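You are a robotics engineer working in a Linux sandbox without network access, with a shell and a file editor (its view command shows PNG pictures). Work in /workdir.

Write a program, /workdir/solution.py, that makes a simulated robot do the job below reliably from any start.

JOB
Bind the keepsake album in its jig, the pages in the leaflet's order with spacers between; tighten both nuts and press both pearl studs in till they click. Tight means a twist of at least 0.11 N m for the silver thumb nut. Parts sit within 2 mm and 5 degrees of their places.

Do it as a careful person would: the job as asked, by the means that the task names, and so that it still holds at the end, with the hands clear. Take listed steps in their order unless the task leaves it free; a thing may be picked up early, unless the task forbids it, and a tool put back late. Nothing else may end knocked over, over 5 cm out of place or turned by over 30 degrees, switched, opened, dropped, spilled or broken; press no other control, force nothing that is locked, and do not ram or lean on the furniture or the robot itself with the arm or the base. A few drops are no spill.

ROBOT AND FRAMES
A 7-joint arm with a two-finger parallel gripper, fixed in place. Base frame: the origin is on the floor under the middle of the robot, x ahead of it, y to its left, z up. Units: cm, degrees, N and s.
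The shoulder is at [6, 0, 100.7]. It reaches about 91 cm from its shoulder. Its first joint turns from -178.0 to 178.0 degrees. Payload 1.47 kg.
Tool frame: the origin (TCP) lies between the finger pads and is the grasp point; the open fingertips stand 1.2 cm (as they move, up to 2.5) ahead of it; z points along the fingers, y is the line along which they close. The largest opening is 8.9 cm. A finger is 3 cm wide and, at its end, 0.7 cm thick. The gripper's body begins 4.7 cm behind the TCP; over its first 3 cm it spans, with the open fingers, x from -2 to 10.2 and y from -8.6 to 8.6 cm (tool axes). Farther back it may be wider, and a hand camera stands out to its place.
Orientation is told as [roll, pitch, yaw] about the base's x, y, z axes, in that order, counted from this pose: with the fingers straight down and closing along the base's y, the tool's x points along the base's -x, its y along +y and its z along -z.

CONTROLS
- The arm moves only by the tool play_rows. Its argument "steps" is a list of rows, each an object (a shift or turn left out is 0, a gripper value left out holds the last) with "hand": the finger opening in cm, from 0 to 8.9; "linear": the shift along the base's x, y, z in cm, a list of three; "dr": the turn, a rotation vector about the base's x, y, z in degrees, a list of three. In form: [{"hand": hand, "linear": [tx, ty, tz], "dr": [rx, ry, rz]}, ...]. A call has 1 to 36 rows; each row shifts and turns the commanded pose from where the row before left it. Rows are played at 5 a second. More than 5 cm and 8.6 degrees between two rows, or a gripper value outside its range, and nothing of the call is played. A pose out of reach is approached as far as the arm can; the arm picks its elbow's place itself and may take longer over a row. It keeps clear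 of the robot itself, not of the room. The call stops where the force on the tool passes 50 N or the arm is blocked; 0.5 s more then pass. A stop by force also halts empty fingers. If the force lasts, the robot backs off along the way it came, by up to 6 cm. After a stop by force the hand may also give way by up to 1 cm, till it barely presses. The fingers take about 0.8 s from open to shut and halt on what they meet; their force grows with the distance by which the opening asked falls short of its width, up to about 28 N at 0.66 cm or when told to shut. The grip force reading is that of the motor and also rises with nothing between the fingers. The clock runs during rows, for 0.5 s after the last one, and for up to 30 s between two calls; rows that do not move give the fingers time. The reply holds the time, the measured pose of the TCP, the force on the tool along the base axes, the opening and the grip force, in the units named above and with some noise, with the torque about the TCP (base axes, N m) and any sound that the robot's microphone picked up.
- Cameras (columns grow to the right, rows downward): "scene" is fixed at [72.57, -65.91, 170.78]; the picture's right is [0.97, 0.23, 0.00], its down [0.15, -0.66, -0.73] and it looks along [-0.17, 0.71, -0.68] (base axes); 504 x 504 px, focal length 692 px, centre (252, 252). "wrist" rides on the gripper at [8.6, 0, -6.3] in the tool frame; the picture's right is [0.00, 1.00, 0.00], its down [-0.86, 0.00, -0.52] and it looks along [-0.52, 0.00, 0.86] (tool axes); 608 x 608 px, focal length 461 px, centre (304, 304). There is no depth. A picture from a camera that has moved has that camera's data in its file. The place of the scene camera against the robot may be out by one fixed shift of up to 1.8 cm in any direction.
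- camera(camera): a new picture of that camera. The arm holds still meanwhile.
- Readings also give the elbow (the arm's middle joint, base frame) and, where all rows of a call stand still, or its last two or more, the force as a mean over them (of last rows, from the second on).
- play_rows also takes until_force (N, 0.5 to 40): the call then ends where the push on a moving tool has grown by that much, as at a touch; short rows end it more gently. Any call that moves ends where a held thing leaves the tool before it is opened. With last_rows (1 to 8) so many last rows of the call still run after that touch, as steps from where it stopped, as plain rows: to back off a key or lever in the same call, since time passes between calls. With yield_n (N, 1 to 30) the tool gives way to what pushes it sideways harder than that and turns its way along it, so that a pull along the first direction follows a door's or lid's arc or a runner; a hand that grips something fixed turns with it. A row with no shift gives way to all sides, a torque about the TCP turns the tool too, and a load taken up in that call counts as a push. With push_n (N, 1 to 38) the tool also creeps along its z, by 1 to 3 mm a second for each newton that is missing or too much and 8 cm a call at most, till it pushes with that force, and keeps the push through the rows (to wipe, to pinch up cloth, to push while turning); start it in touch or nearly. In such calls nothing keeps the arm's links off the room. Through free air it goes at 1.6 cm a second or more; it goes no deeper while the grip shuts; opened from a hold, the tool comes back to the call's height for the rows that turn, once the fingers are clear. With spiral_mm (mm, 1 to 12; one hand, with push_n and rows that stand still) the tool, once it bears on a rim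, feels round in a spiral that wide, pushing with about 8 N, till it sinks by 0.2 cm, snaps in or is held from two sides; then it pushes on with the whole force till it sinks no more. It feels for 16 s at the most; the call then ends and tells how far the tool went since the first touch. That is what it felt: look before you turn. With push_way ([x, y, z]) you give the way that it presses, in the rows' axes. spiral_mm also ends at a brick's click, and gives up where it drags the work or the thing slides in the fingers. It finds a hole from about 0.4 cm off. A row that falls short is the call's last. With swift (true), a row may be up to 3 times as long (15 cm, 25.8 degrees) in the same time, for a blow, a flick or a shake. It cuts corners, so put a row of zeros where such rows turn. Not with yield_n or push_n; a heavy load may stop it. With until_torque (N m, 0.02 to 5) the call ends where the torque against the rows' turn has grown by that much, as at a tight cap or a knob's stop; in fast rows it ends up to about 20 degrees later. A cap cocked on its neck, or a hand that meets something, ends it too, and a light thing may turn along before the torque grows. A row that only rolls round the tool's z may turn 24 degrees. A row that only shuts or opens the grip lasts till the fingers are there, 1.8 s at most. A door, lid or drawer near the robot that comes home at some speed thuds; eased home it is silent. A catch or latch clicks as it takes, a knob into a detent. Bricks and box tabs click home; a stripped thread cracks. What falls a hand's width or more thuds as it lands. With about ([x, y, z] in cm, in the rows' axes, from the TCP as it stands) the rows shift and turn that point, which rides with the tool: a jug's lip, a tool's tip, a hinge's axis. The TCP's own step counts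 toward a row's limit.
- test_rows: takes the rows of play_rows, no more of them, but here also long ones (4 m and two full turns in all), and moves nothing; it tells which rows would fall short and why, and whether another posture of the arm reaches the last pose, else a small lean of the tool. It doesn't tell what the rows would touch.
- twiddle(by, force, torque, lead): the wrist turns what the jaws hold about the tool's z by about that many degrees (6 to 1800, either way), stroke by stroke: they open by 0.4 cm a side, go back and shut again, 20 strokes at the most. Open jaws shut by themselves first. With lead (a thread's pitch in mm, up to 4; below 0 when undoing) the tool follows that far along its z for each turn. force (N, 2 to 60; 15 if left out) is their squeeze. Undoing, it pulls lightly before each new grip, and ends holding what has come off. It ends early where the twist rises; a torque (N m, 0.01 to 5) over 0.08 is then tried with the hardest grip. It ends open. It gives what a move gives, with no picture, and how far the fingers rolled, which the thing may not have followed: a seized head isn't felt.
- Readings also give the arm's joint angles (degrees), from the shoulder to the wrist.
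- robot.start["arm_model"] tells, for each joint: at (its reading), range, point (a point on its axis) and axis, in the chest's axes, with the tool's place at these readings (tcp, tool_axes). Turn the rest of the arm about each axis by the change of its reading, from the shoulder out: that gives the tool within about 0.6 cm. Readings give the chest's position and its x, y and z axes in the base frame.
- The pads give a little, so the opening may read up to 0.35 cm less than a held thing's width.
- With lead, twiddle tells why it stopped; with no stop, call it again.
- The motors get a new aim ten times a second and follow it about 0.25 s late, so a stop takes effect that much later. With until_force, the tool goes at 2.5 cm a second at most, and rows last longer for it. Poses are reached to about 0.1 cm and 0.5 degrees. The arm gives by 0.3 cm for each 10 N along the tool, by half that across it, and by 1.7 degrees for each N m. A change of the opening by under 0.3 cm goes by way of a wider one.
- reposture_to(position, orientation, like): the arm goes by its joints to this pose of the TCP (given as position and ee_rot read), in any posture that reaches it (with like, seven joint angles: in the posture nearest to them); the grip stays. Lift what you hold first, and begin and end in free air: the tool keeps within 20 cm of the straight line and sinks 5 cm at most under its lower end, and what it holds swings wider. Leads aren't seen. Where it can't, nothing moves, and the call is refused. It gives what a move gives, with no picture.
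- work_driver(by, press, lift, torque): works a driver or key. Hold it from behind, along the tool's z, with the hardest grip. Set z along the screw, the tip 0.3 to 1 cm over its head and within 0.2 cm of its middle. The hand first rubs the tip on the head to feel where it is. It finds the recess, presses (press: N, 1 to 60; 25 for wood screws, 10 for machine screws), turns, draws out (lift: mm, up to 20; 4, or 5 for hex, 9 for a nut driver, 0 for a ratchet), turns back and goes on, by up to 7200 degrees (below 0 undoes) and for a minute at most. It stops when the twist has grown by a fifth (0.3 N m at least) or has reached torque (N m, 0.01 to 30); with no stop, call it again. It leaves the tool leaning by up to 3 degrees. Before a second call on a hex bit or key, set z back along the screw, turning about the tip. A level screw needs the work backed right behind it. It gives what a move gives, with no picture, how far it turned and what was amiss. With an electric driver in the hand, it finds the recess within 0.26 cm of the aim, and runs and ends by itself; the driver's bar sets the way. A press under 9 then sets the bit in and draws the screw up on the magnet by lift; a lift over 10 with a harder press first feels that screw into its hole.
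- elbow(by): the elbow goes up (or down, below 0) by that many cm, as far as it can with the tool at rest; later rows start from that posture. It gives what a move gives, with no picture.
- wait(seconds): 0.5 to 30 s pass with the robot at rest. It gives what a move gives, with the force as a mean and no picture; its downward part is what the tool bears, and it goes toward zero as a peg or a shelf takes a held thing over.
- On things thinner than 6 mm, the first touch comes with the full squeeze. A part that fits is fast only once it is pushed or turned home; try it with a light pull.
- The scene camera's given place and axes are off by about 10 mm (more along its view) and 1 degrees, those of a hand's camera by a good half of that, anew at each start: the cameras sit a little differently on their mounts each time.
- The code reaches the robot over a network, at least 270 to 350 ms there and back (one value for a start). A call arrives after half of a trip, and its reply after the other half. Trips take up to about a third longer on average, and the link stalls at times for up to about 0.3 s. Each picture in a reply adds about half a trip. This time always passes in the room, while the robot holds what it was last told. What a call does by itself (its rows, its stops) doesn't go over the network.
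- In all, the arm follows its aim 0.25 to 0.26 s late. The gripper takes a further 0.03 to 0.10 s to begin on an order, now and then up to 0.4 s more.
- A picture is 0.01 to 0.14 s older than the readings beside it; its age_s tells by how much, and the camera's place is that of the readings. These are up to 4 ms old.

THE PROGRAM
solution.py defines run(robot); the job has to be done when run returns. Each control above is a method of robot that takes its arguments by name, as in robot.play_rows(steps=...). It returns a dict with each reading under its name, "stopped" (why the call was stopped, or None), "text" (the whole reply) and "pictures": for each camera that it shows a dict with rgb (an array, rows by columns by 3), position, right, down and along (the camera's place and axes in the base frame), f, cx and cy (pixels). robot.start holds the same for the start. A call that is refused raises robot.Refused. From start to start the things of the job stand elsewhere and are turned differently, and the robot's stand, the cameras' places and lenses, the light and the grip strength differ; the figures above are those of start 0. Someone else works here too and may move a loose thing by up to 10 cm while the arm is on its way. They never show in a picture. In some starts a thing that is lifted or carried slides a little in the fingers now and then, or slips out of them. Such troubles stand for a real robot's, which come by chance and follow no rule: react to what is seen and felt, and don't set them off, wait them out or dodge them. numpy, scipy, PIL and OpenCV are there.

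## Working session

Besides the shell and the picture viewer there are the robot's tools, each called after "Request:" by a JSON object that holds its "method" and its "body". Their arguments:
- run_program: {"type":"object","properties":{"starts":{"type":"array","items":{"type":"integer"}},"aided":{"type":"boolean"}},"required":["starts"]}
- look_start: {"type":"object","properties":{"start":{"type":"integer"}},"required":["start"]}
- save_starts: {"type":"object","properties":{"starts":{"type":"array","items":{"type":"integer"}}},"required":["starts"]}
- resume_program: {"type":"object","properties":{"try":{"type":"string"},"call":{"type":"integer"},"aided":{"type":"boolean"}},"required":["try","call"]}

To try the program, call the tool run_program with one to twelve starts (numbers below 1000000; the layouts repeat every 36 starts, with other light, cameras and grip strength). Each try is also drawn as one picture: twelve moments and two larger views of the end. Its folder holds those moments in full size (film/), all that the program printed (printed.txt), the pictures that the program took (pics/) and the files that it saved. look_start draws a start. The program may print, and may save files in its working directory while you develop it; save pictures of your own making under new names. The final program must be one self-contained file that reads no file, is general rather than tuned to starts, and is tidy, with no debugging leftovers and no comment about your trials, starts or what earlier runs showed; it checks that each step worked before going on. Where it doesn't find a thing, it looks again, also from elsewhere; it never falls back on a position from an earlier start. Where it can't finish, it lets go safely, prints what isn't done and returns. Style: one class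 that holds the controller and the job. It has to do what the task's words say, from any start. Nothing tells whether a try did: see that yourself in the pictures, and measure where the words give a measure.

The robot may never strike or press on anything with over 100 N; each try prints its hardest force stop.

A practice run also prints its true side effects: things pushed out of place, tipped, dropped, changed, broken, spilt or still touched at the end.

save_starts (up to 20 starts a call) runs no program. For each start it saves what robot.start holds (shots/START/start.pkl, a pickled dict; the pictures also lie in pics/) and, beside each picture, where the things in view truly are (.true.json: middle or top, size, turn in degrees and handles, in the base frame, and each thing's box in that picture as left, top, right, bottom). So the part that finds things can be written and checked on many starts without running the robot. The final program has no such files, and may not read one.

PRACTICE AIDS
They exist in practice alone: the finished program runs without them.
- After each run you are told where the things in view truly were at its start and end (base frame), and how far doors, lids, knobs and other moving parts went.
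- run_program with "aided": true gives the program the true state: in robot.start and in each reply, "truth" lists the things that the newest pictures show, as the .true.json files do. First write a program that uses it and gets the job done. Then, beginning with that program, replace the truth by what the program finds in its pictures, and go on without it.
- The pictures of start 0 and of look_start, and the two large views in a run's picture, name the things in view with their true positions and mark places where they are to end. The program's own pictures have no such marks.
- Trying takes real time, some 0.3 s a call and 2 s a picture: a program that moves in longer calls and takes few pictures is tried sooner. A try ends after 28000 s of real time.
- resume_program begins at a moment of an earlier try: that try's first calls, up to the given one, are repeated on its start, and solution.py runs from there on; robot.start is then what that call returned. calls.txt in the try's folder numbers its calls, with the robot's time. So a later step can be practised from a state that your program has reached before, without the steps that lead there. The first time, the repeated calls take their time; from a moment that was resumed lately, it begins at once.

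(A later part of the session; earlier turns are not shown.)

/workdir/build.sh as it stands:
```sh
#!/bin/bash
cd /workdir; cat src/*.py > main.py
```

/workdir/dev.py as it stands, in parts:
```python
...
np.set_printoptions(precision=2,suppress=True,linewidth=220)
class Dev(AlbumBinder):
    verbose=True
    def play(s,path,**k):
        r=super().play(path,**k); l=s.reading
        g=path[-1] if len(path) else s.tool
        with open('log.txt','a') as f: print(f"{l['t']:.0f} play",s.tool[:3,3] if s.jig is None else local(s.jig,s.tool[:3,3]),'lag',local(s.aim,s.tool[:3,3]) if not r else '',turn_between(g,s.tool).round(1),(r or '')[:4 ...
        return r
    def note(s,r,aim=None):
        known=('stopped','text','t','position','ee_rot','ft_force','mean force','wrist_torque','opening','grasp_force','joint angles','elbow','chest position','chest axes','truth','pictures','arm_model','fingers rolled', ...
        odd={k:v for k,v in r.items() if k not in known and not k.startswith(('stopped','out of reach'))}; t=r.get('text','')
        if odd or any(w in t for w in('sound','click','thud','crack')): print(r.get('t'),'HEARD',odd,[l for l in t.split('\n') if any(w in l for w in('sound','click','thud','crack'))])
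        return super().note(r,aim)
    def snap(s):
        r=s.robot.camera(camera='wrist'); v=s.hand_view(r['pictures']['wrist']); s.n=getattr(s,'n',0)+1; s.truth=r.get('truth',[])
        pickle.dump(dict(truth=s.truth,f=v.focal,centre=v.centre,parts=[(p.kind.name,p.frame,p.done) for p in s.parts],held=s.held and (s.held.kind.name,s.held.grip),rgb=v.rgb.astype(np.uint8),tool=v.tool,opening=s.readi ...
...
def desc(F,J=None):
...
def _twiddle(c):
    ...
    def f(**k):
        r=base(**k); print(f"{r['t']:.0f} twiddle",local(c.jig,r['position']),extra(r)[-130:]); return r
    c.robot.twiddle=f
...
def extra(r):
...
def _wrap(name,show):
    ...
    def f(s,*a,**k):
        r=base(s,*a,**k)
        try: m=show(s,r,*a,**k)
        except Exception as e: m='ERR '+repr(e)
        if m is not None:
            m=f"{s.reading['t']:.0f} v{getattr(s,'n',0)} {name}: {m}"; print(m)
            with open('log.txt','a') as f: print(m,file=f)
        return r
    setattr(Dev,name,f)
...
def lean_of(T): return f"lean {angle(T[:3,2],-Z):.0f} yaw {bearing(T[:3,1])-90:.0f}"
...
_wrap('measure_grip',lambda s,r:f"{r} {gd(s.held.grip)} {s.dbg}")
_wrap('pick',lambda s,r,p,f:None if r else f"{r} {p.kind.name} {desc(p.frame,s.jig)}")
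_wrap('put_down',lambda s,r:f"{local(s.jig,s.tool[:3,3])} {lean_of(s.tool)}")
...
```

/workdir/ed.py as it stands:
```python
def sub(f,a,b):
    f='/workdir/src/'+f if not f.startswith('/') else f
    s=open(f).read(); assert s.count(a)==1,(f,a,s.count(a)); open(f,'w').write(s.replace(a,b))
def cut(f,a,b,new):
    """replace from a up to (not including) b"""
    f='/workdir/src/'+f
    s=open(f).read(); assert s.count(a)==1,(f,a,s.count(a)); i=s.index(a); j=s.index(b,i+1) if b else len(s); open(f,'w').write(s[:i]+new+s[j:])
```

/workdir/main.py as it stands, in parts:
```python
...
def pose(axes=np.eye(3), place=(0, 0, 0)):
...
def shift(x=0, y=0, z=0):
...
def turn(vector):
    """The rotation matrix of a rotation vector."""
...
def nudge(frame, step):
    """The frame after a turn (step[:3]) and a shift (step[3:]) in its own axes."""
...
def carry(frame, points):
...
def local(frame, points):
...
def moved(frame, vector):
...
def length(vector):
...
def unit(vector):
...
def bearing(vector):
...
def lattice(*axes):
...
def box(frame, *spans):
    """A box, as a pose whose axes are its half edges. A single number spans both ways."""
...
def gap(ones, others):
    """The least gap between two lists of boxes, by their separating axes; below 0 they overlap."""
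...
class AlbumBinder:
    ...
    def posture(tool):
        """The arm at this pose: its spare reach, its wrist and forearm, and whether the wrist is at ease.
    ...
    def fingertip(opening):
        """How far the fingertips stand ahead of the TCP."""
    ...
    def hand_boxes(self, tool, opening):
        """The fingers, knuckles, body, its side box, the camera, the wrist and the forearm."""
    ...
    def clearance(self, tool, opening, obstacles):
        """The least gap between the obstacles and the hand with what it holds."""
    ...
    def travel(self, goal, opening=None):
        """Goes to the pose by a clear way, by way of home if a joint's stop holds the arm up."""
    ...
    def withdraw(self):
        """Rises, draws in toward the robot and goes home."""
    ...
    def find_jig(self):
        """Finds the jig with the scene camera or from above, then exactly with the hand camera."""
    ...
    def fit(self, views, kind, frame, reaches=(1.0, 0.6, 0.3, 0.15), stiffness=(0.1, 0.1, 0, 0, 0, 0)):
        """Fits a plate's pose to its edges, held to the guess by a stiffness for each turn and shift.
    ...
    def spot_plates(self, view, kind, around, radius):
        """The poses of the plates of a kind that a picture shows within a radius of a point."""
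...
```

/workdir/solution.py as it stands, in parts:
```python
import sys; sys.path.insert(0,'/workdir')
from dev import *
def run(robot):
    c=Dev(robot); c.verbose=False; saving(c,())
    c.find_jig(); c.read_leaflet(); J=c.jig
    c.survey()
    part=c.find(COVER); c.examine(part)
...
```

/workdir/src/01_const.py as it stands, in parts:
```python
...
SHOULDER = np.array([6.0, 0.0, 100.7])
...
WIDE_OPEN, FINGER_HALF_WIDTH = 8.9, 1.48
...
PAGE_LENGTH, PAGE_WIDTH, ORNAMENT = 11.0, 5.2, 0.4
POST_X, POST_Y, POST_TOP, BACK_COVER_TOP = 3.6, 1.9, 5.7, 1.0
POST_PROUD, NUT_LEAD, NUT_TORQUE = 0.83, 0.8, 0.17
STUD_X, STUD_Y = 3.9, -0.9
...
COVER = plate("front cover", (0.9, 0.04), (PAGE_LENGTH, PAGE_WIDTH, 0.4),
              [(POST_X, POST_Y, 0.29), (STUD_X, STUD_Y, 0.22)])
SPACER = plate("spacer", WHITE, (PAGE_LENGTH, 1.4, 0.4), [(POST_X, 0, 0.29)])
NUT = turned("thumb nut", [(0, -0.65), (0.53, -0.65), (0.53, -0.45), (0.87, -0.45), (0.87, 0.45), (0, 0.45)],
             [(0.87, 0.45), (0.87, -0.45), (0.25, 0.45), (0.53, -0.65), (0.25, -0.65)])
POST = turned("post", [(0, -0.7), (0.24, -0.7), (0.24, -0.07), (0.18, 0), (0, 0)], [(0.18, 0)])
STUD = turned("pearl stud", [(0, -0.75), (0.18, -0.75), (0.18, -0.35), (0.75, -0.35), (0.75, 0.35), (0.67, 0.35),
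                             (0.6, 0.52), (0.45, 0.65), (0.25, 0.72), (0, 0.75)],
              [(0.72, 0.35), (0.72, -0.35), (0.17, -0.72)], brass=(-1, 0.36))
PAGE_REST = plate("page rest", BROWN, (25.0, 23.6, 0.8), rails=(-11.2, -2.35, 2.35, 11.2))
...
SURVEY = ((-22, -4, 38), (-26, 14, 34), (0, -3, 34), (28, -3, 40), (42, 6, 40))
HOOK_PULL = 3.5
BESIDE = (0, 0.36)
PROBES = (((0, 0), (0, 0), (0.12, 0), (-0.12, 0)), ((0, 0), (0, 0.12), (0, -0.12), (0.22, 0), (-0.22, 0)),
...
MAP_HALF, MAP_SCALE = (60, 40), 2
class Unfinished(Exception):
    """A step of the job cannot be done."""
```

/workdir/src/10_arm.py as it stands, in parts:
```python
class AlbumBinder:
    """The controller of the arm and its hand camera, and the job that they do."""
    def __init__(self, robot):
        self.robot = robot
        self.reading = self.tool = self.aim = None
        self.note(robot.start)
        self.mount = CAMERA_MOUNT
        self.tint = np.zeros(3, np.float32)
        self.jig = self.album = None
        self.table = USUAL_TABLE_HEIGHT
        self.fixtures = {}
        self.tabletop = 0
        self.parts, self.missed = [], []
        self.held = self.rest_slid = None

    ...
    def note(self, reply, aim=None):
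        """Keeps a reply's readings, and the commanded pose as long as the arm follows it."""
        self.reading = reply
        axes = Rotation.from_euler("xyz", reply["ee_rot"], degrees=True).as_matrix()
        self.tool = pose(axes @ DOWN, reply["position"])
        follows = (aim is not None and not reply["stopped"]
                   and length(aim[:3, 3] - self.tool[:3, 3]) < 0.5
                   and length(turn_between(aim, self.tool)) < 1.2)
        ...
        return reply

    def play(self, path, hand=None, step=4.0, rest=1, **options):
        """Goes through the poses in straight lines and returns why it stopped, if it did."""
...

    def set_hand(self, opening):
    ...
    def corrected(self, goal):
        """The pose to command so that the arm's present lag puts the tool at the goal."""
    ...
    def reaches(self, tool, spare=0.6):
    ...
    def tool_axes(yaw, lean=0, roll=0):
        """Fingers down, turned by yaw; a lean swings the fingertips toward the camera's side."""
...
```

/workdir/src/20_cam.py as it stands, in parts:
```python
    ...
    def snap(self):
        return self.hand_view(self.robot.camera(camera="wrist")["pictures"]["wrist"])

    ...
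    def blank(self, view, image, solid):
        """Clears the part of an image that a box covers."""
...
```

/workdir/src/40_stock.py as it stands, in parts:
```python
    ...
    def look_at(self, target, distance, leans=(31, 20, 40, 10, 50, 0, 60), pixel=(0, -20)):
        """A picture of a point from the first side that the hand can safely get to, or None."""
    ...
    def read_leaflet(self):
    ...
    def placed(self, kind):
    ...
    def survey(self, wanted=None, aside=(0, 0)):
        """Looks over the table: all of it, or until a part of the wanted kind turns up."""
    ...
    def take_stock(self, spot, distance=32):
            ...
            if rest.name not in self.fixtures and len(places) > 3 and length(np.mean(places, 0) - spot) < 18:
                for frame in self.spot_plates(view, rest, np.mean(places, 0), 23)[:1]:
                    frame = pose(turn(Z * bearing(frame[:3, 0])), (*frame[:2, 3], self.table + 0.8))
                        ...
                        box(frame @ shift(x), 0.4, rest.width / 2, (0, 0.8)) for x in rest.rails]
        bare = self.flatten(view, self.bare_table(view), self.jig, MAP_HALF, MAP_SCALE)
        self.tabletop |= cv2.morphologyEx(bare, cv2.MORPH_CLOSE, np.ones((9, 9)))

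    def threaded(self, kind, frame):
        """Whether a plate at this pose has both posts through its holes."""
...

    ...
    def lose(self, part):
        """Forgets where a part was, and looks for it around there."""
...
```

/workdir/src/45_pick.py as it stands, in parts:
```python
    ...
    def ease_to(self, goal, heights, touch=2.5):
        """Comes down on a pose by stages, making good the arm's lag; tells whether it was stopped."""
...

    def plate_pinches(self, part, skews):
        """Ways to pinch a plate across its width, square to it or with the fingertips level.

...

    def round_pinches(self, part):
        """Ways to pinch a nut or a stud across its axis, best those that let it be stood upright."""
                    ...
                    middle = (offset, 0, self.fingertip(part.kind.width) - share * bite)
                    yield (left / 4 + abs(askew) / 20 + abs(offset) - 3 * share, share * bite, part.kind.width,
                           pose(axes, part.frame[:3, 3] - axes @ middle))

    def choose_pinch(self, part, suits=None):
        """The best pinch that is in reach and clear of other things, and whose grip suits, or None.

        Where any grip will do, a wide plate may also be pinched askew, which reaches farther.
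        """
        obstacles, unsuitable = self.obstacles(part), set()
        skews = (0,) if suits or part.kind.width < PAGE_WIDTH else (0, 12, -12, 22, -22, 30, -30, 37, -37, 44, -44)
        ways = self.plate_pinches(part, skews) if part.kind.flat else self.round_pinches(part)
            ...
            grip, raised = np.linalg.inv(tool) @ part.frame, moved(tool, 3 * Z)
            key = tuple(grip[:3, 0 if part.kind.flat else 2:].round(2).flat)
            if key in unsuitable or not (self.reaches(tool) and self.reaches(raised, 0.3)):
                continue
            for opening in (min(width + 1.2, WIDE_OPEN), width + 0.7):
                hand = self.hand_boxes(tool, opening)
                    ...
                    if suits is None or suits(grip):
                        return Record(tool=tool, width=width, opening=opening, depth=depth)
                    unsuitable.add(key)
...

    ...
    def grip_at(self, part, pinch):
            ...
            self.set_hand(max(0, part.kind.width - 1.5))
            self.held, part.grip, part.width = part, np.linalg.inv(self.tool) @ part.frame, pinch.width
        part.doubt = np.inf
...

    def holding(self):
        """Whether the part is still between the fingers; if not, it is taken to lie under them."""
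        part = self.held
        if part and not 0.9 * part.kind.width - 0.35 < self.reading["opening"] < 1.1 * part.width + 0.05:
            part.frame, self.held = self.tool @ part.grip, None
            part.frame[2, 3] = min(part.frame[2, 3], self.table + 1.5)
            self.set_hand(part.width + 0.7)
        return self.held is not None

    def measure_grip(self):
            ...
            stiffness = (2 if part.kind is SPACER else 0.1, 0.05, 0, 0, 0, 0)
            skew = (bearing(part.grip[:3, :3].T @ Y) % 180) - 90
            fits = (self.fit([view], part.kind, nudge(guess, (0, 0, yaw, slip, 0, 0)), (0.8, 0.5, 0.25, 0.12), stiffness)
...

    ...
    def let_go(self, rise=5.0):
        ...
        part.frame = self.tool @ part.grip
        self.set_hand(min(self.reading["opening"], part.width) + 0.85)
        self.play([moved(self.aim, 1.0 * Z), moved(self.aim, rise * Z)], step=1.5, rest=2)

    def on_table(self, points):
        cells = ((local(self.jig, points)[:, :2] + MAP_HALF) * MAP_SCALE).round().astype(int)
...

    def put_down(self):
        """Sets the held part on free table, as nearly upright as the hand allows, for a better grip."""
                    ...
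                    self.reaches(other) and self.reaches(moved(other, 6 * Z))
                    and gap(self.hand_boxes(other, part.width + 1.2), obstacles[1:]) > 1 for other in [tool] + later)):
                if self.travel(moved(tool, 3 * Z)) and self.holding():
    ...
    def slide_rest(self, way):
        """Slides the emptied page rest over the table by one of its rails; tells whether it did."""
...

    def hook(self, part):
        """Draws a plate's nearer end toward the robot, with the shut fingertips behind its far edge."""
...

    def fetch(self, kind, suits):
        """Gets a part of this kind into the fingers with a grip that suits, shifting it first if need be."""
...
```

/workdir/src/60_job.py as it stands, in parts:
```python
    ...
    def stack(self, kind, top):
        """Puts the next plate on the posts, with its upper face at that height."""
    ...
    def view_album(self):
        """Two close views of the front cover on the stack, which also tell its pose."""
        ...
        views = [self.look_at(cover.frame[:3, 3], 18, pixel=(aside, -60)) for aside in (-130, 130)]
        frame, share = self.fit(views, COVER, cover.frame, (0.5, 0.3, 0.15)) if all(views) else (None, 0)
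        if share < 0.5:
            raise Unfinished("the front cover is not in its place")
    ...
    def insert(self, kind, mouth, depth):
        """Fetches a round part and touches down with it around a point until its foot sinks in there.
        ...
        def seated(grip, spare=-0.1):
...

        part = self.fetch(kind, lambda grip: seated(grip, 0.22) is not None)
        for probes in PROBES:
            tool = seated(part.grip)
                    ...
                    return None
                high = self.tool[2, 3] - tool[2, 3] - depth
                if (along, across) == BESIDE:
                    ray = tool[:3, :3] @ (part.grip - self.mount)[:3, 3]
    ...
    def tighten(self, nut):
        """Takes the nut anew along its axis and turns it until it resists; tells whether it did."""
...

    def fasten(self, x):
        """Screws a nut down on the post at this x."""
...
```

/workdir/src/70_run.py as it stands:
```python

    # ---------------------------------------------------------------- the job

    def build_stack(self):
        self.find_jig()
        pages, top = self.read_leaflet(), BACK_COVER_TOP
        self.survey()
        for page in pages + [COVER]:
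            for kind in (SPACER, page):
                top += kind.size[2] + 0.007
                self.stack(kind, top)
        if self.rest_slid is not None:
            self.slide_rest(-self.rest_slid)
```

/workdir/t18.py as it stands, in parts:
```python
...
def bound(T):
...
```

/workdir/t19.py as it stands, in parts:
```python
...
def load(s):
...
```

```bash
cd /workdir && grep -h HEARD runs/0[23]*/printed.txt | sed 's/^[0-9.]* //' | sort | uniq -c | sort -rn | head -12; tail -32 runs/033_start0/log.txt | cut -c1-190; ls runs/033_start0 | grep -v pkl
```

```text
     19 HEARD {'out of reach, approached as far as the arm can': 'row 1'} []
      3 HEARD {'stopped in row 7': "the force on the tool changed by as much as was asked; the commanded pose now lies on the row's line, as far along as the tool got"} []
      3 HEARD {'stopped in row 4': "the force on the tool changed by as much as was asked; the commanded pose now lies on the row's line, as far along as the tool got"} []
      2 HEARD {'heard': 'snap'} []
      1 HEARD {'stopped in row 6': "the force on the tool changed by as much as was asked; the commanded pose now lies on the row's line, as far along as the tool got"} []
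      1 HEARD {'stopped in row 5': "the force on the tool changed by as much as was asked; the commanded pose now lies on the row's line, as far along as the tool got"} []
      1 HEARD {'stopped in row 3': "the force on the tool changed by as much as was asked; the commanded pose now lies on the row's line, as far along as the tool got"} []
      1 HEARD {'arm_model': {'at': [92.13, -30.75, -62.02, 109.34, -26.9, 86.66, -144.47], 'range': [[-175.0, 175.0], [-116.0, 118.0], [-175.0, 175.0], [-3.0, 181.0], [-175.0, 175.0], [-95.0, 178.0], [-175.0, 175.0]], 'point': [[6.0, 0.0, 0.0], [6.0, 0.0, 0.0], [6.56, -14.97, 25.18], [11.11, -12.68, 26.44], [41.3, 4.57, 31.35], [41.3, 4.57, 31.35], [47.48, 8.99, 21.65]], 'axis': [[0.0, 0.0, 1.0], [-0.9993, -0.0371, 0.0], [0.019, -0.511, 0.8594], [-0.497, 0.741, 0.4516], [0.8123, 0.5803, -0.0582], [-0.5813, 0.8137, -0.0001], [0.0001, -0.0001, -1.0]], 'slides': [False, False, False, False, False, False, False], 'tcp': [47.48, 8.99, 6.67], 'tool_axes': [[-1.0, -0.0003, -0.0001], [-0.0003, 1.0, -0.0001], [0.0001, -0.0001, -1.0]]}} []
      1 HEARD {'arm_model': {'at': [65.72, -36.81, -35.11, 127.59, -20.26, 84.26, -141.55], 'range': [[-175.0, 175.0], [-116.0, 118.0], [-175.0, 175.0], [-3.0, 181.0], [-175.0, 175.0], [-95.0, 178.0], [-175.0, 175.0]], 'point': [[6.0, 0.0, 0.0], [6.0, 0.0, 0.0], [-1.22, -16.0, 23.46], [2.95, -14.11, 26.03], [31.87, 5.43, 29.84], [31.87, 5.43, 29.84], [37.82, 10.16, 20.14]], 'axis': [[0.0, 0.0, 1.0], [-0.9115, 0.4113, 0.0], [-0.2464, -0.5461, 0.8007], [-0.5563, 0.7562, 0.3446], [0.7792, 0.6188, -0.1001], [-0.6219, 0.7831, 0.0001], [-0.0001, 0.0, -1.0]], 'slides': [False, False, False, False, False, False, False], 'tcp': [37.82, 10.16, 5.16], 'tool_axes': [[-1.0, -0.0001, 0.0001], [-0.0001, 1.0, 0.0], [-0.0001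, 0.0, -1.0]]}} []
      1 HEARD {'arm_model': {'at': [65.34, -32.62, -28.71, 125.03, -15.08, 84.47, -137.95], 'range': [[-175.0, 175.0], [-116.0, 118.0], [-175.0, 175.0], [-3.0, 181.0], [-175.0, 175.0], [-95.0, 178.0], [-175.0, 175.0]], 'point': [[6.0, 0.0, 0.0], [6.0, 0.0, 0.0], [-0.59, -14.35, 24.68], [3.32, -11.88, 27.16], [30.52, 9.94, 31.31], [30.52, 9.94, 31.31], [36.16, 15.03, 21.61]], 'axis': [[0.0, 0.0, 1.0], [-0.9088, 0.4173, 0.0], [-0.2249, -0.4898, 0.8423], [-0.6282, 0.7337, 0.259], [0.739, 0.6667, -0.0964], [-0.6699, 0.7425, 0.0], [0.0, 0.0, -1.0]], 'slides': [False, False, False, False, False, False, False], 'tcp': [36.16, 15.03, 6.63], 'tool_axes': [[-1.0, -0.0002, 0.0], [-0.0002, 1.0, 0.0], [0.0, 0.0, -1.0]]}} []
      1 HEARD {'arm_model': {'at': [63.03, -28.73, 0.77, 141.42, 0.38, 67.38, -116.44], 'range': [[-175.0, 175.0], [-116.0, 118.0], [-175.0, 175.0], [-3.0, 181.0], [-175.0, 175.0], [-95.0, 178.0], [-175.0, 175.0]], 'point': [[6.0, 0.0, 0.0], [6.0, 0.0, 0.0], [-0.39, -12.55, 25.69], [1.64, -8.42, 28.22], [16.99, 22.58, 22.15], [16.99, 22.58, 22.15], [20.37, 29.37, 12.44]], 'axis': [[0.0, 0.0, 1.0], [-0.8913, 0.4535, 0.0], [-0.218, -0.4284, 0.8769], [-0.8965, 0.4429, -0.0065], [0.4109, 0.826, -0.3858], [-0.8954, 0.4452, -0.0004], [-0.0003, -0.0014, -1.0]], 'slides': [False, False, False, False, False, False, False], 'tcp': [20.37, 29.35, -2.54], 'tool_axes': [[-1.0, -0.0001, 0.0003], [-0.0001, 1.0, -0.0014], [-0.0003, -0.0014, -1.0]]}} []
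      1 HEARD {'arm_model': {'at': [44.56, -29.88, 0.93, 138.55, 0.49, 71.32, -134.8], 'range': [[-175.0, 175.0], [-116.0, 118.0], [-175.0, 175.0], [-3.0, 181.0], [-175.0, 175.0], [-95.0, 178.0], [-175.0, 175.0]], 'point': [[6.0, 0.0, 0.0], [6.0, 0.0, 0.0], [-4.4, -10.24, 25.41], [-1.22, -6.99, 28.02], [23.34, 17.85, 24.4], [23.34, 17.85, 24.4], [28.7, 23.24, 14.7]], 'axis': [[0.0, 0.0, 1.0], [-0.7017, 0.7125, 0.0], [-0.3549, -0.3495, 0.8671], [-0.7116, 0.7025, -0.0081], [0.6674, 0.6723, -0.3202], [-0.7097, 0.7045, 0.0], [0.0, 0.0, -1.0]], 'slides': [False, False, False, False, False, False, False], 'tcp': [28.7, 23.24, -0.28], 'tool_axes': [[-1.0, -0.0001, 0.0], [-0.0001, 1.0, 0.0], [0.0, 0.0, -1.0]]}} []
1570 v91 grip_at: True pearl stud [ 0.03 -9.9   0.75] yaw 45.0 tilt [ 0. -0.] lean 0 yaw -165 d0.12 o1.43 [0.02 0.07 2.41] pitch -0.3 roll 0.2
1573 play [ 3.64 -0.76  9.49] lag [ 0.03 -0.11  0.07] [ 0.1 -0.  -0.1]  F [0.0, -0.2, -0.2] o 1.43 [ 37  36  -6  90   4  55 -15]
1573 v92 measure_grip: True [ 0.04 -0.02  2.38] pitch 0.5 roll 0.0 (array([0.83, 1.  , 1.  , 1.  ]), np.float64(0.0))
1577 play [ 3.75 -0.78  9.46] lag [ 0.07 -0.09  0.07] [ 0.2 -0.2 -0.1]  F [0.3, 0.1, 0.4] o 1.43 [ 37  35  -6  91   4  53 -15]
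1579 play [ 4.21 -0.92  9.  ] lag [-0.   -0.07  0.01] [ 0.3  0.1 -0.1]  F [0.1, -0.4, 0.0] o 1.43 [ 36  36  -6  91   4  54 -16]
1581 play [ 4.24 -0.81  8.56] lag [ 0.04 -0.03  0.13] [ 0.1 -0.2 -0.2]  F [-0.7, -0.3, 0.0] o 1.43 [ 36  36  -6  91   4  53 -15]
1582 play [ 4.19 -0.88  8.49] lag [ 0.   -0.03  0.13] [0.2 0.1 0.3]  F [-0.2, -0.1, -0.4] o 1.43 [ 36  36  -5  91   4  53 -16]
1584 play [ 4.19 -0.85  8.12] lag  [0.3 0.4 0.2] stopped in row 5: the force on the tool  F [-0.9, -0.1, 0.3] o 1.43 [ 36  36  -5  91   4  53 -16]
1584 v92 ease_to: stopped at [-0.01  0.   -0.01] F [-0.9, -0.1, 0.3] stopped in row 5: the force on the tool 
1586 play [ 4.16 -0.86  8.7 ] lag [-0.01 -0.02 -0.03] [ 0.1 -0.1  0. ]  F [-0.3, 0.1, 0.0] o 1.43 [ 36  36  -5  91   4  53 -16]
1589 play [ 3.92 -0.92  8.9 ] lag [-0.07  0.06 -0.01] [-0.2 -0.4 -0.1]  F [0.2, 0.2, -0.1] o 1.43 [ 37  35  -6  92   4  53 -15]
1590 play [ 3.78 -0.85  8.64] lag [-0.06 -0.    0.02] [ 0.  -0.6 -0.1]  F [-0.2, -0.4, 0.3] o 1.43 [ 36  35  -5  92   4  52 -15]
1592 play [ 3.8  -0.88  8.41] lag [-0.08 -0.04  0.08] [ 0.1 -0.3 -0.2]  F [-0.4, 0.3, -0.6] o 1.43 [ 36  36  -5  91   4  53 -15]
1594 play [ 3.81 -0.81  7.76] lag  [-0.4 -0.2 -0.2] stopped in row 6: the force on the tool  F [0.7, 0.4, -0.1] o 1.43 [ 36  37  -6  91   4  52 -15]
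1594 v94 ease_to: stopped at [-0.03  0.05 -0.36] F [0.7, 0.4, -0.1] stopped in row 6: the force on the tool 
1594 v94 insert: True pearl stud mouth [ 3.82 -0.78  5.  ] foot [ 3.81 -0.76  4.64]
1596 play [ 3.81 -0.81  7.76] lag [0. 0. 0.] [0. 0. 0.]  F [-0.4, 0.0, -0.7] o 2.24 [ 36  37  -5  91   4  52 -15]
1598 play [ 3.82 -0.81 10.81] lag [ 0.01  0.01 -0.05] [0.1 0.1 0. ]  F [0.4, 0.4, -0.2] o 2.24 [ 36  34  -6  90   3  56 -15]
1600 play [ 3.83 -0.88 10.12] lag [-0.01  0.03 -0.05] [ 0.4 -0.1 -0.1]  F [0.5, -0.4, -0.1] o 0.0 [ 36  34  -5  90   4  55 -15]
1602 play [ 3.76 -0.84  9.36] lag [ 0.02 -0.01 -0.05] [ 0.2 -0.2 -0.1]  F [0.1, -0.2, 0.3] o 0.0 [ 36  35  -5  90   4  54 -15]
1604 play [ 3.82 -0.91  8.94] lag [-0.02  0.01 -0.02] [-0.1  0.1 -0.2]  F [-0.1, 0.5, -1.1] o 0.0 [ 36  36  -5  90   4  55 -15]
1606 play [ 3.85 -0.87  8.62] lag  [ 0.3 -0.  -0.2] stopped in row 4: the force on the tool  F [0.3, 0.4, 0.8] o 0.0 [ 36  36  -5  91   4  53 -15]
1606 v94 ease_to: stopped at [ 0.05 -0.    0.05] F [0.3, 0.4, 0.8] stopped in row 4: the force on the tool 
1608 play [ 3.87 -0.74  8.59] lag [0.13 0.01 0.03] [0. 0. 0.]  F [-0.9, -0.9, 5.4] o 0.0 [ 36  36  -5  91   4  53 -15]
1610 play [ 3.87 -0.71  8.57] lag [0.16 0.02 0.05] [0. 0. 0.]  F [-2.5, -1.5, 12.3] o 0.0 [ 36  36  -5  91   4  53 -15]
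1612 play [ 3.88 -0.7   8.56] lag [0.17 0.03 0.06] [0. 0. 0.]  F [-5.9, -4.1, 19.7] o 0.0 [ 36  36  -5  91   4  53 -15]
1614 play [ 3.87 -0.62  8.56] lag [0.25 0.02 0.06] [0. 0. 0.]  F [-11.3, -6.2, 29.8] o 0.0 [ 36  36  -5  91   4  53 -15]
1616 play [ 3.88 -0.6   8.55] lag [0.27 0.03 0.07] [0. 0. 0.]  F [-13.5, -8.3, 36.2] o 0.0 [ 36  36  -5  91   4  52 -15]
1618 play [ 3.89 -0.62  8.98] lag [0. 0. 0.] [-0.1  0.3  0. ]  F [0.5, 0.3, 0.0] o 0.0 [ 35  36  -4  91   4  53 -15]
1622 play [ 7.09 -2.47 11.29] lag [-0.08  0.01 -0.03] [-0.1 -0.2 -0.2]  F [0.0, -0.3, -0.2] o 8.9 [  5  25  21 113  35  28 -81]
1627 play [-7.06 -2.45 11.3 ] lag [-0.05  0.06  0.  ] [-0.5 -0.2  0. ]  F [0.5, 0.2, -1.3] o 8.9 [ 89  25 -45 126  -3  10  38]
1630 play [-7.06 -2.46 11.3 ] lag [-0.03 -0.02 -0.01] [0. 0. 0.]  F [-0.3, 0.4, -0.4] o 8.9 [ 84  23 -41 126 -13  10  46]
calls.txt
film
film.png
log.txt
pics
printed.txt
solution.py
```

```bash
cd /workdir && cat > e1.py <<'EOF'
from ed import *
# --- no skewed pinches
cut('45_pick.py','    def plate_pinches(','    def round_pinches(','''    def plate_pinches(self, part):
        """Ways to pinch a plate across its width, square to it or with the fingertips level.

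        Each way is its cost, its depth and the tool's pose.
        """
        kind, roll = part.kind, np.degrees(np.arcsin(part.frame[2, 1]))
        for slant, side in product((roll,) if kind is SPACER or abs(roll) < 3 else (0, roll), (0, 180)):
            stand = nudge(part.frame, (-slant, 0, 0, 0, 0, 0))
            slant = abs(slant) * (kind is not SPACER)
            stand = nudge(stand, (0, 0, side, 0, 0, -kind.width / 2 * np.sin(np.radians(slant))))
            for lean in (0, 7, -7, 14, -14, 22, -22, 30, 38, 46, 53, 58):
                axes = self.tool_axes(0, lean)
                for offset, depth in product((0, 0.8, -0.8, 1.6, -1.6, 2.5, 3.5),
                                             (0.55, 0.45, 0.35, 0.28, 0.2, 0.14)):
                    tips = (offset, 0, FINGER_HALF_WIDTH * abs(axes[2, 0]) - depth)
                    yield (abs(lean) / 10 + 0.7 * abs(offset) + slant / 4 - 5 * depth, depth,
                           stand @ pose(axes, tips - self.fingertip(kind.width) * axes[:, 2]))

''')
sub('45_pick.py','share * bite, part.kind.width,\n','share * bite,\n')
cut('45_pick.py','    def choose_pinch(','            key = tuple(','''    def choose_pinch(self, part, suits=None):
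        """The best pinch that is in reach and clear of other things, and whose grip suits, or None."""
        obstacles, width, unsuitable = self.obstacles(part), part.kind.width, set()
        ways = self.plate_pinches(part) if part.kind.flat else self.round_pinches(part)
        for _, depth, tool in sorted(ways, key=lambda way: way[0] - way[2][:3, 1] @ self.tool[:3, 1] / 4):
            grip, raised = np.linalg.inv(tool) @ part.frame, moved(tool, 3 * Z)
''')
sub('45_pick.py','(min(width + 1.2, WIDE_OPEN), width + 0.7)','(width + 1.2, width + 0.7)')
sub('45_pick.py','Record(tool=tool, width=width, opening','Record(tool=tool, opening')
sub('45_pick.py','self.held, part.grip, part.width = part, np.linalg.inv(self.tool) @ part.frame, pinch.width','self.held, part.grip = part, np.linalg.inv(self.tool) @ part.frame')
sub('45_pick.py','if part and not 0.9 * part.kind.width - 0.35 < self.reading["opening"] < 1.1 * part.width + 0.05:','if part and not -0.35 < self.reading["opening"] - 0.9 * part.kind.width < 0.2 * part.kind.width + 0.05:')
sub('45_pick.py','self.set_hand(part.width + 0.7)','self.set_hand(part.kind.width + 0.7)')
cut('45_pick.py','            skew = (bearing(part.grip','        else:\n            guesses','''            fits = (self.fit([view], part.kind, guess @ shift(slip), (0.8, 0.5, 0.25, 0.12), stiffness)
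                    for slip in (0, 1, -1, 2, -2))
''')
sub('45_pick.py','min(self.reading["opening"], part.width) + 0.85','min(self.reading["opening"], part.kind.width) + 0.85')
sub('45_pick.py','self.hand_boxes(other, part.width + 1.2)','self.hand_boxes(other, kind.width + 1.2)')
sub('40_stock.py','''    def on_table(''','''    def on_table(''') if 0 else None
cut('45_pick.py','    def hook(','    def fetch(','''    def make_room(self, part):
        """Slides the emptied page rest away from a plate that lies by it; tells whether it did."""
        rest = self.fixtures.get(PAGE_REST.name)
        if not rest or self.rest_home is not None or gap([box(part.frame, *part.kind.spans)], rest) > 5:
            return False
        others = [solid for solid in self.obstacles(part)[1:] if not any(solid is own for own in rest)]
        table, outward = cv2.convexHull(cv2.findNonZero(self.tabletop)), part.frame[:3, 3] - SHOULDER
        for way in sorted(lattice((0, -2, -4), (-4, -6, -8), (0,)) @ self.jig[:3, :3].T, key=outward.dot):
            middle = (local(self.jig, rest[0][:3, 3] + way)[:2] + MAP_HALF) * MAP_SCALE
            room = gap([moved(rest[0], way), moved(rest[0], way / 2)], others)
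            if (cv2.pointPolygonTest(table, tuple(middle), True) > 4 * MAP_SCALE
                    and room > min(1, gap(rest[:1], others) - 0.1)):
                self.rest_home = rest[0][:3, 3]
                return self.slide_rest(way)
        return False

    def restore_rest(self):
        """Slides the page rest back to where it stood."""
        for _ in range(3 if self.rest_home is not None else 0):
            place = self.fixtures[PAGE_REST.name][0][:3, 3]
            view = self.look_at(place, 40)
            if view:
                self.note_rest(view, PAGE_REST, place, 10)
            way = self.rest_home - self.fixtures[PAGE_REST.name][0][:3, 3]
            if length(way) < 1.5:
                return
            self.slide_rest(way)

    def tiptoe(self, place, heading, lean, opening):
        """The pose that leans along a heading, with the fingers' lowest corners on both sides of a place."""
        axes = self.tool_axes(heading + 180, lean)
        return pose(axes, place - axes @ (-FINGER_HALF_WIDTH, 0, self.fingertip(opening)))

    def swivels(self, part, obstacles):
        """Ways to turn a plate lengthwise toward the robot, each as its cost and the tool's poses."""
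        ahead, half = bearing(part.frame[:3, 3] - SHOULDER), part.kind.width / 2
        for side, skew, offset, last in product((0, 180), (44, 34), (0, 1.5), (20, 8)):
            frame = nudge(part.frame, (0, 0, side, 0, 0, 0))
            off = (bearing(frame[:3, 0]) - ahead + 180) % 360 - 180
            sense = np.sign(off)
            stagger = sense * half * np.tan(np.radians(skew))
            edges = carry(frame, [(stagger - offset, half, 0), (-stagger - offset, -half, 0)])
            spin = pose(turn(Z * (sense * (FORK_SKEW - last) - off)), edges.mean(0)) @ shift(*-edges.mean(0))
            room = min(gap([box(spin @ frame, *part.kind.spans)], obstacles[1:]), 0.5)
            headings = np.linspace(ahead + off - sense * skew, ahead - sense * last, 14)
            for depth, lean in product((0.6, 0.35, 0.25), (30, 38, 46, 54)) if 50 - last < abs(off) < 105 else ():
                pivot = np.r_[edges.mean(0)[:2], max(edges[:, 2].min() - depth, self.table + 0.04)]
                yield (abs(off) / 20 - room - last / 20 - 5 * depth + lean / 50,
                       [self.tiptoe(pivot, heading, lean, FORK_OPENING) for heading in headings])

    def swivel(self, part):
        """Turns a plate where it lies, between open fingers that stand astride it askew."""
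        obstacles, body = self.obstacles(part), [box(part.frame, *part.kind.spans)]
        for _, tools in sorted(self.swivels(part, obstacles), key=lambda way: way[0]):
            above = moved(tools[0], 2.5 * Z)
            if (all(self.reaches(tool, 0.3) for tool in (tools[0], tools[-1], above))
                    and self.clearance(tools[0], FORK_OPENING, body) > 0.05
                    and all(self.clearance(tool, FORK_OPENING, obstacles) > 0.03 for tool in tools)):
                if not self.travel(above, FORK_OPENING):
                    return False
                self.ease_to(tools[0], (1.0, 0))
                self.play([self.corrected(tool) for tool in tools[1:]])
                self.play([moved(self.tool, Z), moved(self.tool, 3 * Z)], hand=WIDE_OPEN, step=1.5)
                return True
        return False

    def hook(self, part):
        """Draws a plate toward the robot, with the shut fingertips behind its far edge."""
        obstacles = self.obstacles(part)
        near = np.sign(((SHOULDER - part.frame[:3, 3]) * (1, 1, 0)) @ part.frame[:3, :3])
        for x, depth, lean in product((2.5, 0), (0.33, 0.22), (30, 38, 46, 54)):
            edge = carry(part.frame, (near[0] * x, -near[1] * part.kind.width / 2, -depth))
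            out = unit((edge - SHOULDER) * (1, 1, 0))
            tool = self.tiptoe(edge + 0.7 * out, bearing(out), lean, 0)
            hand = self.hand_boxes(tool, 0) + self.hand_boxes(moved(tool, -HOOK_PULL * out), 0)
            if self.reaches(tool, 0.2) and gap(hand, obstacles) > 0.03 and self.travel(moved(tool, 2.5 * Z), 0):
                self.ease_to(tool, (1.0, 0))
                self.play([moved(self.aim, -HOOK_PULL * out)], step=0.4, until_force=6)
                self.play([moved(self.tool, 0.4 * out + Z), moved(self.tool, 4 * Z)], step=1.5)
                return True
        return False

    def bring_near(self, part):
        """Shifts a part that no pinch can take, if it is a wide plate, and looks for it again."""
        wide = part.kind.width == PAGE_WIDTH
        if not (wide and (part.kind is COVER and self.make_room(part) or self.swivel(part) or self.hook(part))):
            self.missed.append((part.kind, part.frame[:3, 3]))
        self.lose(part)

''')
sub('01_const.py','HOOK_PULL = 3.5\n','HOOK_PULL, FORK_OPENING, FORK_SKEW = 3.5, 8.6, 47\n')
sub('10_arm.py','self.held = self.rest_slid = None','self.held = self.rest_home = None\n        self.clicks = 0')
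sub('10_arm.py','        self.reading = self.tool = self.aim = None\n        self.note(robot.start)\n','        self.reading = self.tool = self.aim = None\n')
sub('10_arm.py','self.clicks = 0','self.clicks = 0\n        self.note(robot.start)')
sub('10_arm.py','        self.reading = reply\n','        self.reading = reply\n        self.listen(reply)\n')
sub('10_arm.py','    def play(self','''    def listen(self, reply):
        """Counts the clicks that the microphone picks up."""
        self.clicks += any(word in str(reply.get("heard")) for word in ("snap", "click"))
        return reply

    def play(self''')
sub('20_cam.py','self.robot.camera(camera="wrist")["pictures"]','self.listen(self.robot.camera(camera="wrist"))["pictures"]')
cut('40_stock.py','                for frame in self.spot_plates(view, rest,','        bare = self.flatten','''                self.note_rest(view, rest, np.mean(places, 0), 23)
''')
sub('40_stock.py','    def threaded(','''    def note_rest(self, view, rest, around, radius):
        """Notes a rest and its rails, if the picture shows it within a radius of a point."""
        for frame in self.spot_plates(view, rest, around, radius)[:1]:
            frame = pose(turn(Z * bearing(frame[:3, 0])), (*frame[:2, 3], self.table + 0.8))
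            self.fixtures[rest.name] = [box(frame, *rest.spans)] + [
                box(frame @ shift(x), 0.4, rest.width / 2, (0, 0.8)) for x in rest.rails]

    def threaded(''')
# --- job
cut('60_job.py','        frame, share = self.fit(views, COVER, cover.frame','        if share < 0.5','''        if not all(views):
            raise Unfinished("the album could not be looked at")
        for view, part in product(views, self.placed(NUT) + self.placed(STUD)):
            self.blank(view, view.clear, box(part.frame, *part.kind.spans))
        frame, share = self.fit(views, COVER, cover.frame, (0.5, 0.3, 0.15))
''')
sub('60_job.py','''        part = self.fetch(kind, lambda grip: seated(grip, 0.22) is not None)
''','''        part, clicks = self.fetch(kind, lambda grip: seated(grip, 0.22) is not None), self.clicks
''')
sub('60_job.py','''                high = self.tool[2, 3] - tool[2, 3] - depth
                if (along''','''                if self.clicks > clicks:
                    return part
                high = self.tool[2, 3] - tool[2, 3] - depth
                if (along''')
cut('60_job.py','    def fasten(',None,'''    def nut_on_post(self, views, foot):
        """The pose of a nut that the views show on the post at this pose, or None."""
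        fits = [self.fit(views, NUT, foot @ shift(z=height), (0.2, 0.12, 0.08), (9, 9, 9, 3, 3, 0))
                for height in (0.65, 0.9, 1.15, 1.4)]
        frame, share = max(fits, key=lambda fit: fit[1])
        return frame if share > 0.6 and length(local(foot, frame[:3, 3])[:2]) < 0.3 else None

    def fasten(self, x):
        """Screws a nut down tight on the post at this x."""
        nut = None
        for _ in range(6):
            views, cover = self.view_album()
            foot = cover @ shift(x, POST_Y)
            seen = nut and self.nut_on_post(views, foot)
            if seen is None:
                if nut:
                    self.lose(nut)
                guess = pose(place=carry(foot, POST_PROUD * Z))
                tip, share = self.fit(views, POST, guess, (0.2, 0.12, 0.08), (9, 9, 9, 3, 3, 3))
                nut = self.insert(NUT, (tip if share > 0.6 else guess)[:3, 3], 0.4)
                if not nut:
                    continue
                self.let_go(3)
            else:
                nut.frame = seen
            if self.tighten(nut):
                nut.frame, nut.done = foot @ shift(z=0.65), True
                return
        raise Unfinished("a nut would not go onto its post")

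    def press_stud(self, x):
        """Sets a stud into the cover's hole at this x and presses it till it clicks."""
        for _ in range(6):
            hole, clicks = self.view_album()[1] @ shift(x, STUD_Y), self.clicks
            stud = self.insert(STUD, hole[:3, 3], 0.3)
            if not stud:
                continue
            self.let_go(3)
            tool = pose(self.tool_axes(bearing(self.album[:3, 0]) - 90),
                        carry(hole, (0, -0.3, 1.1 + self.fingertip(0))))
            if self.clicks == clicks and self.travel(moved(tool, 2 * Z), 0):
                self.ease_to(tool, (1.0, 0), 4)
                for force in (10, 20, 30):
                    if self.clicks == clicks:
                        self.play([], rest=6, push_n=force)
                self.play([moved(self.tool, 3 * Z)], step=1.0)
            if self.clicks > clicks:
                stud.frame, stud.done = hole @ shift(z=0.35), True
                return
        raise Unfinished("a stud would not click in")
''')
open('src/70_run.py','w').write('''
    # ---------------------------------------------------------------- the job

    def build_stack(self):
        """Stacks a spacer and a page in turn, in the leaflet's order, and the front cover last."""
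        self.find_jig()
        pages, top = self.read_leaflet(), BACK_COVER_TOP
        self.survey()
        for page in pages + [COVER]:
            for kind in (SPACER, page):
                top += kind.size[2] + 0.007
                self.stack(kind, top)
        self.restore_rest()

    def fasten_nuts(self):
        """Screws on both nuts, then tries the first again, since the second has drawn the stack down."""
        for x in (-POST_X, POST_X):
            self.fasten(x)
        if not self.tighten(self.placed(NUT)[0]):
            raise Unfinished("a nut did not stay tight")

    def press_studs(self):
        for x in (-STUD_X, STUD_X):
            self.press_stud(x)
        self.view_album()

    def leave(self):
        """Sets down whatever is held, puts the page rest back and takes the hand clear."""
        if self.holding():
            self.put_down()
        if self.jig is not None:
            self.restore_rest()
            self.withdraw()

    def do_job(self):
        steps = [("stacking the album", self.build_stack), ("tightening the nuts", self.fasten_nuts),
                 ("pressing in the studs", self.press_studs)]
        try:
            while steps:
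                steps[0][1]()
                steps.pop(0)
            print("The album is bound.")
        except (Unfinished, self.robot.Refused) as trouble:
            print(f"Stopped, since {trouble}. Not done: {', '.join(name for name, _ in steps)}.")
        try:
            self.leave()
        except (Unfinished, self.robot.Refused) as trouble:
            print(f"The hand could not be cleared, since {trouble}.")


def run(robot):
    AlbumBinder(robot).do_job()
''')
sub('45_pick.py','''            if length(way) < 1.5:
                return
''','''            if length(way) < 1.5:
                self.rest_home = None
                return
''')
sub('/workdir/dev.py',"lambda s,r,p,f:None","lambda s,r,p,f=None:None")
sub('/workdir/dev.py',"r=s.robot.camera(camera='wrist'); v=","r=s.listen(s.robot.camera(camera='wrist')); v=")
sub('/workdir/dev.py',"""m=f"{s.reading['t']:.0f} v{getattr(s,'n',0)} {name}: {m}"; print(m)
""","""m=f"{s.reading['t']:.0f} v{getattr(s,'n',0)} {name}: {m}"
            with open('steps.txt','a') as f: print(m,file=f)
""")
cut_=open('dev.py').read()
i=cut_.index("        known=('stopped'"); j=cut_.index("        return super().note(r,aim)")
cut_=cut_[:i]+"""        if r.get('heard'): say(f"{r.get('t')} HEARD {r['heard']}")
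"""+cut_[j:]
cut_=cut_.replace("class Dev(","""def say(m):
    for n in ('steps.txt','log.txt'):
        with open(n,'a') as f: print(m,file=f)
class Dev(""").replace("""print(f"{r['t']:.0f} twiddle",local(c.jig,r['position']),extra(r)[-130:])""","""say(f"{r['t']:.0f} twiddle {local(c.jig,r['position'])} {extra(r)[-170:]}")""")
cut_+='''_wrap('swivel',lambda s,r,p:f"{r} {desc(p.frame,s.jig)} {lean_of(s.tool)}")
_wrap('note_rest',lambda s,r,v,k,a,rad:f"{k.name} {k.name in s.fixtures and desc(s.fixtures[k.name][0],s.jig)[:32]}")
_wrap('nut_on_post',lambda s,r,v,f:f"{r is not None and desc(r,f)}")
'''
open('dev.py','w').write(cut_)
open('solution.py','w').write('''import sys; sys.path.insert(0,'/workdir')
from dev import *
import dev
def run(robot):
    c=Dev(robot); dev._twiddle(c); c.do_job(); print('t',c.reading['t'])
''')
EOF
python e1.py && ./build.sh && cat > t20.py <<'EOF'
from t19 import *
for s in (0,1,2,3,18,25,28,30,35,26,19,10,4):
    b,part=load(s)
    # as if the rest were slid and the cover lay flat
    b.fixtures['page rest']=[moved(x,b.jig[:3,:3]@(-2,-8,0)) for x in b.fixtures['page rest']]
    part.frame=pose(turn(Z*bearing(part.frame[:3,0])),(*part.frame[:2,3],b.table+0.4))
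    calls=[]
    b.travel=lambda g,o=None: calls.append(g) or False
    t=time.time(); p=b.choose_pinch(part); t1=time.time()-t; b.swivel(part); n=len(calls); t2=time.time()-t-t1; b.hook(part)
    d=part.frame[:3,3]-SHOULDER
    print(s,f"r {length(d[:2]):.1f} off {(bearing(part.frame[:3,0])-bearing(d)+90)%180-90:.0f} pinch {bool(p)} swivel {n and lean_of(calls[0])} hook {len(calls)-n} {t1:.1f} {t2:.1f}")
EOF
python t20.py
```

```text
0 r 84.6 off -83 pinch False swivel 0 hook 4 0.6 0.3
1 r 81.2 off 72 pinch False swivel lean 38 yaw -148 hook 12 0.5 0.1
2 r 83.8 off -71 pinch False swivel lean 38 yaw -208 hook 8 0.5 0.1
3 r 80.9 off -66 pinch False swivel 0 hook 10 0.5 0.5
18 r 80.3 off -83 pinch False swivel lean 38 yaw -208 hook 13 0.6 0.3
25 r 81.3 off 76 pinch False swivel lean 38 yaw -145 hook 12 0.7 0.3
28 r 83.3 off -72 pinch False swivel lean 38 yaw -207 hook 8 0.5 0.1
30 r 85.4 off -83 pinch False swivel 0 hook 0 0.6 0.3
35 r 80.9 off -84 pinch False swivel lean 38 yaw -216 hook 12 0.6 0.3
26 r 80.2 off -56 pinch False swivel lean 30 yaw -204 hook 14 1.8 0.2
19 r 83.8 off -42 pinch True swivel lean 38 yaw -180 hook 10 0.5 0.2
10 r 85.9 off 41 pinch True swivel lean 46 yaw -178 hook 6 0.9 0.2
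4 r 80.4 off 57 pinch True swivel lean 30 yaw -143 hook 12 0.7 0.2
```

```bash
cd /workdir && cat > t21.py <<'EOF'
from t19 import *
b,part=load(3)
for lean in (38,46,50,54,58,62):
    o=f"lean {lean}: "
    for op in (0,8.6):
      for off in (0,20,40):
        r=95
        while r>60 and not b.reaches(b.tiptoe(np.array([6+r,0,74.07]),off,lean,op),0.2): r-=0.1
        o+=f"op{op} off{off} {r:.1f} | "
    print(o)
b.fixtures['page rest']=[moved(x,b.jig[:3,:3]@(-2,-8,0)) for x in b.fixtures['page rest']]
part.frame=pose(turn(Z*bearing(part.frame[:3,0])),(*part.frame[:2,3],b.table+0.4))
print(desc(part.frame,b.jig), desc(b.fixtures['leaflet'][0],b.jig))
obs=b.obstacles(part)
for c,tools in sorted(b.swivels(part,obs),key=lambda w:w[0])[::6][:14]:
    print(round(c,2),lean_of(tools[0]),[round(b.posture(t).spare,1) for t in (tools[0],tools[-1])],[b.posture(t).easy for t in (tools[0],tools[-1])],round(b.clearance(tools[0],8.6,[box(part.frame,*COVER.spans)]),2),{k:round(min(b.clearance(t,8.6,g) for t in tools),2) for k,g in b.fixtures.items() if k in('table','leaflet','page rest')})
EOF
python t21.py
```

```text
lean 38: op0 off0 85.6 | op0 off20 84.8 | op0 off40 82.4 | op8.6 off0 84.7 | op8.6 off20 84.0 | op8.6 off40 81.8 | 
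lean 46: op0 off0 87.3 | op0 off20 86.5 | op0 off40 83.8 | op8.6 off0 86.3 | op8.6 off20 85.6 | op8.6 off40 83.1 | 
lean 50: op0 off0 87.9 | op0 off20 87.2 | op0 off40 84.4 | op8.6 off0 86.8 | op8.6 off20 86.2 | op8.6 off40 83.7 | 
lean 54: op0 off0 88.3 | op0 off20 87.7 | op0 off40 84.9 | op8.6 off0 87.2 | op8.6 off20 86.7 | op8.6 off40 84.1 | 
lean 58: op0 off0 88.5 | op0 off20 88.1 | op0 off40 85.3 | op8.6 off0 87.4 | op8.6 off20 87.1 | op8.6 off40 84.5 | 
lean 62: op0 off0 88.5 | op0 off20 88.4 | op0 off40 85.5 | op8.6 off0 87.4 | op8.6 off20 87.3 | op8.6 off40 84.7 | 
[33.83 12.55  0.4 ] yaw 171.2 tilt [0. 0.] [ 3.39 26.03  8.7 ] yaw -0.6 tilt [1257.5   -4.9]
-0.6 lean 30 yaw -190 [np.float64(1.1), np.float64(1.2)] [np.True_, np.True_] 0.04 {'table': np.float64(0.04), 'leaflet': np.float64(-0.46), 'page rest': np.float64(4.87)}
-0.44 lean 38 yaw -200 [np.float64(2.2), np.float64(3.3)] [np.True_, np.True_] 0.58 {'table': np.float64(0.04), 'leaflet': np.float64(-1.21), 'page rest': np.float64(4.41)}
-0.12 lean 54 yaw -190 [np.float64(5.7), np.float64(5.8)] [np.True_, np.True_] 0.11 {'table': np.float64(0.04), 'leaflet': np.float64(-2.52), 'page rest': np.float64(2.54)}
-0.0 lean 30 yaw -200 [np.float64(0.3), np.float64(1.8)] [np.True_, np.True_] 0.44 {'table': np.float64(0.04), 'leaflet': np.float64(-0.46), 'page rest': np.float64(4.57)}
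0.32 lean 46 yaw -190 [np.float64(4.7), np.float64(5.4)] [np.True_, np.True_] 0.19 {'table': np.float64(0.04), 'leaflet': np.float64(-1.88), 'page rest': np.float64(4.09)}
0.48 lean 54 yaw -200 [np.float64(4.7), np.float64(-0.1)] [np.True_, np.False_] 0.55 {'table': np.float64(0.04), 'leaflet': np.float64(-2.57), 'page rest': np.float64(2.62)}
0.81 lean 38 yaw -190 [np.float64(3.1), np.float64(3.3)] [np.True_, np.True_] 0.14 {'table': np.float64(0.05), 'leaflet': np.float64(-1.18), 'page rest': np.float64(4.54)}
0.97 lean 46 yaw -200 [np.float64(3.6), np.float64(4.8)] [np.True_, np.True_] 0.66 {'table': np.float64(0.05), 'leaflet': np.float64(-1.87), 'page rest': np.float64(3.72)}
1.15 lean 30 yaw -190 [np.float64(1.1), np.float64(1.3)] [np.True_, np.True_] 0.12 {'table': np.float64(0.15), 'leaflet': np.float64(-0.43), 'page rest': np.float64(4.9)}
1.25 lean 30 yaw -200 [np.float64(0.3), np.float64(1.8)] [np.True_, np.True_] 0.45 {'table': np.float64(0.05), 'leaflet': np.float64(-0.46), 'page rest': np.float64(4.57)}
1.41 lean 38 yaw -190 [np.float64(3.1), np.float64(3.9)] [np.True_, np.True_] 0.14 {'table': np.float64(0.05), 'leaflet': np.float64(-1.17), 'page rest': np.float64(4.54)}
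1.47 lean 46 yaw -200 [np.float64(3.6), np.float64(4.8)] [np.True_, np.True_] 0.71 {'table': np.float64(0.15), 'leaflet': np.float64(-1.87), 'page rest': np.float64(3.72)}
1.63 lean 54 yaw -190 [np.float64(5.7), np.float64(5.9)] [np.True_, np.True_] 0.18 {'table': np.float64(0.15), 'leaflet': np.float64(-2.51), 'page rest': np.float64(2.63)}
1.73 lean 54 yaw -200 [np.float64(4.7), np.float64(-0.1)] [np.True_, np.False_] 0.55 {'table': np.float64(0.05), 'leaflet': np.float64(-2.57), 'page rest': np.float64(2.63)}
```

```bash
cd /workdir && python - <<'EOF'
from ed import *
sub('45_pick.py','product((2.5, 0), (0.33, 0.22), (30, 38, 46, 54)):\n            edge','product((3, 4.3, 0), (0.33, 0.22), (30, 38, 46, 54, 58)):\n            edge')
sub('45_pick.py','edge + 0.7 * out, bearing','edge + 0.55 * out, bearing')
EOF
./build.sh; python t20.py | grep -E "^(0|30|3) "
```

```text
0 r 84.6 off -83 pinch False swivel 0 hook 14 0.5 0.3
3 r 80.9 off -66 pinch False swivel 0 hook 8 0.5 0.5
30 r 85.4 off -83 pinch False swivel 0 hook 9 0.6 0.3
```

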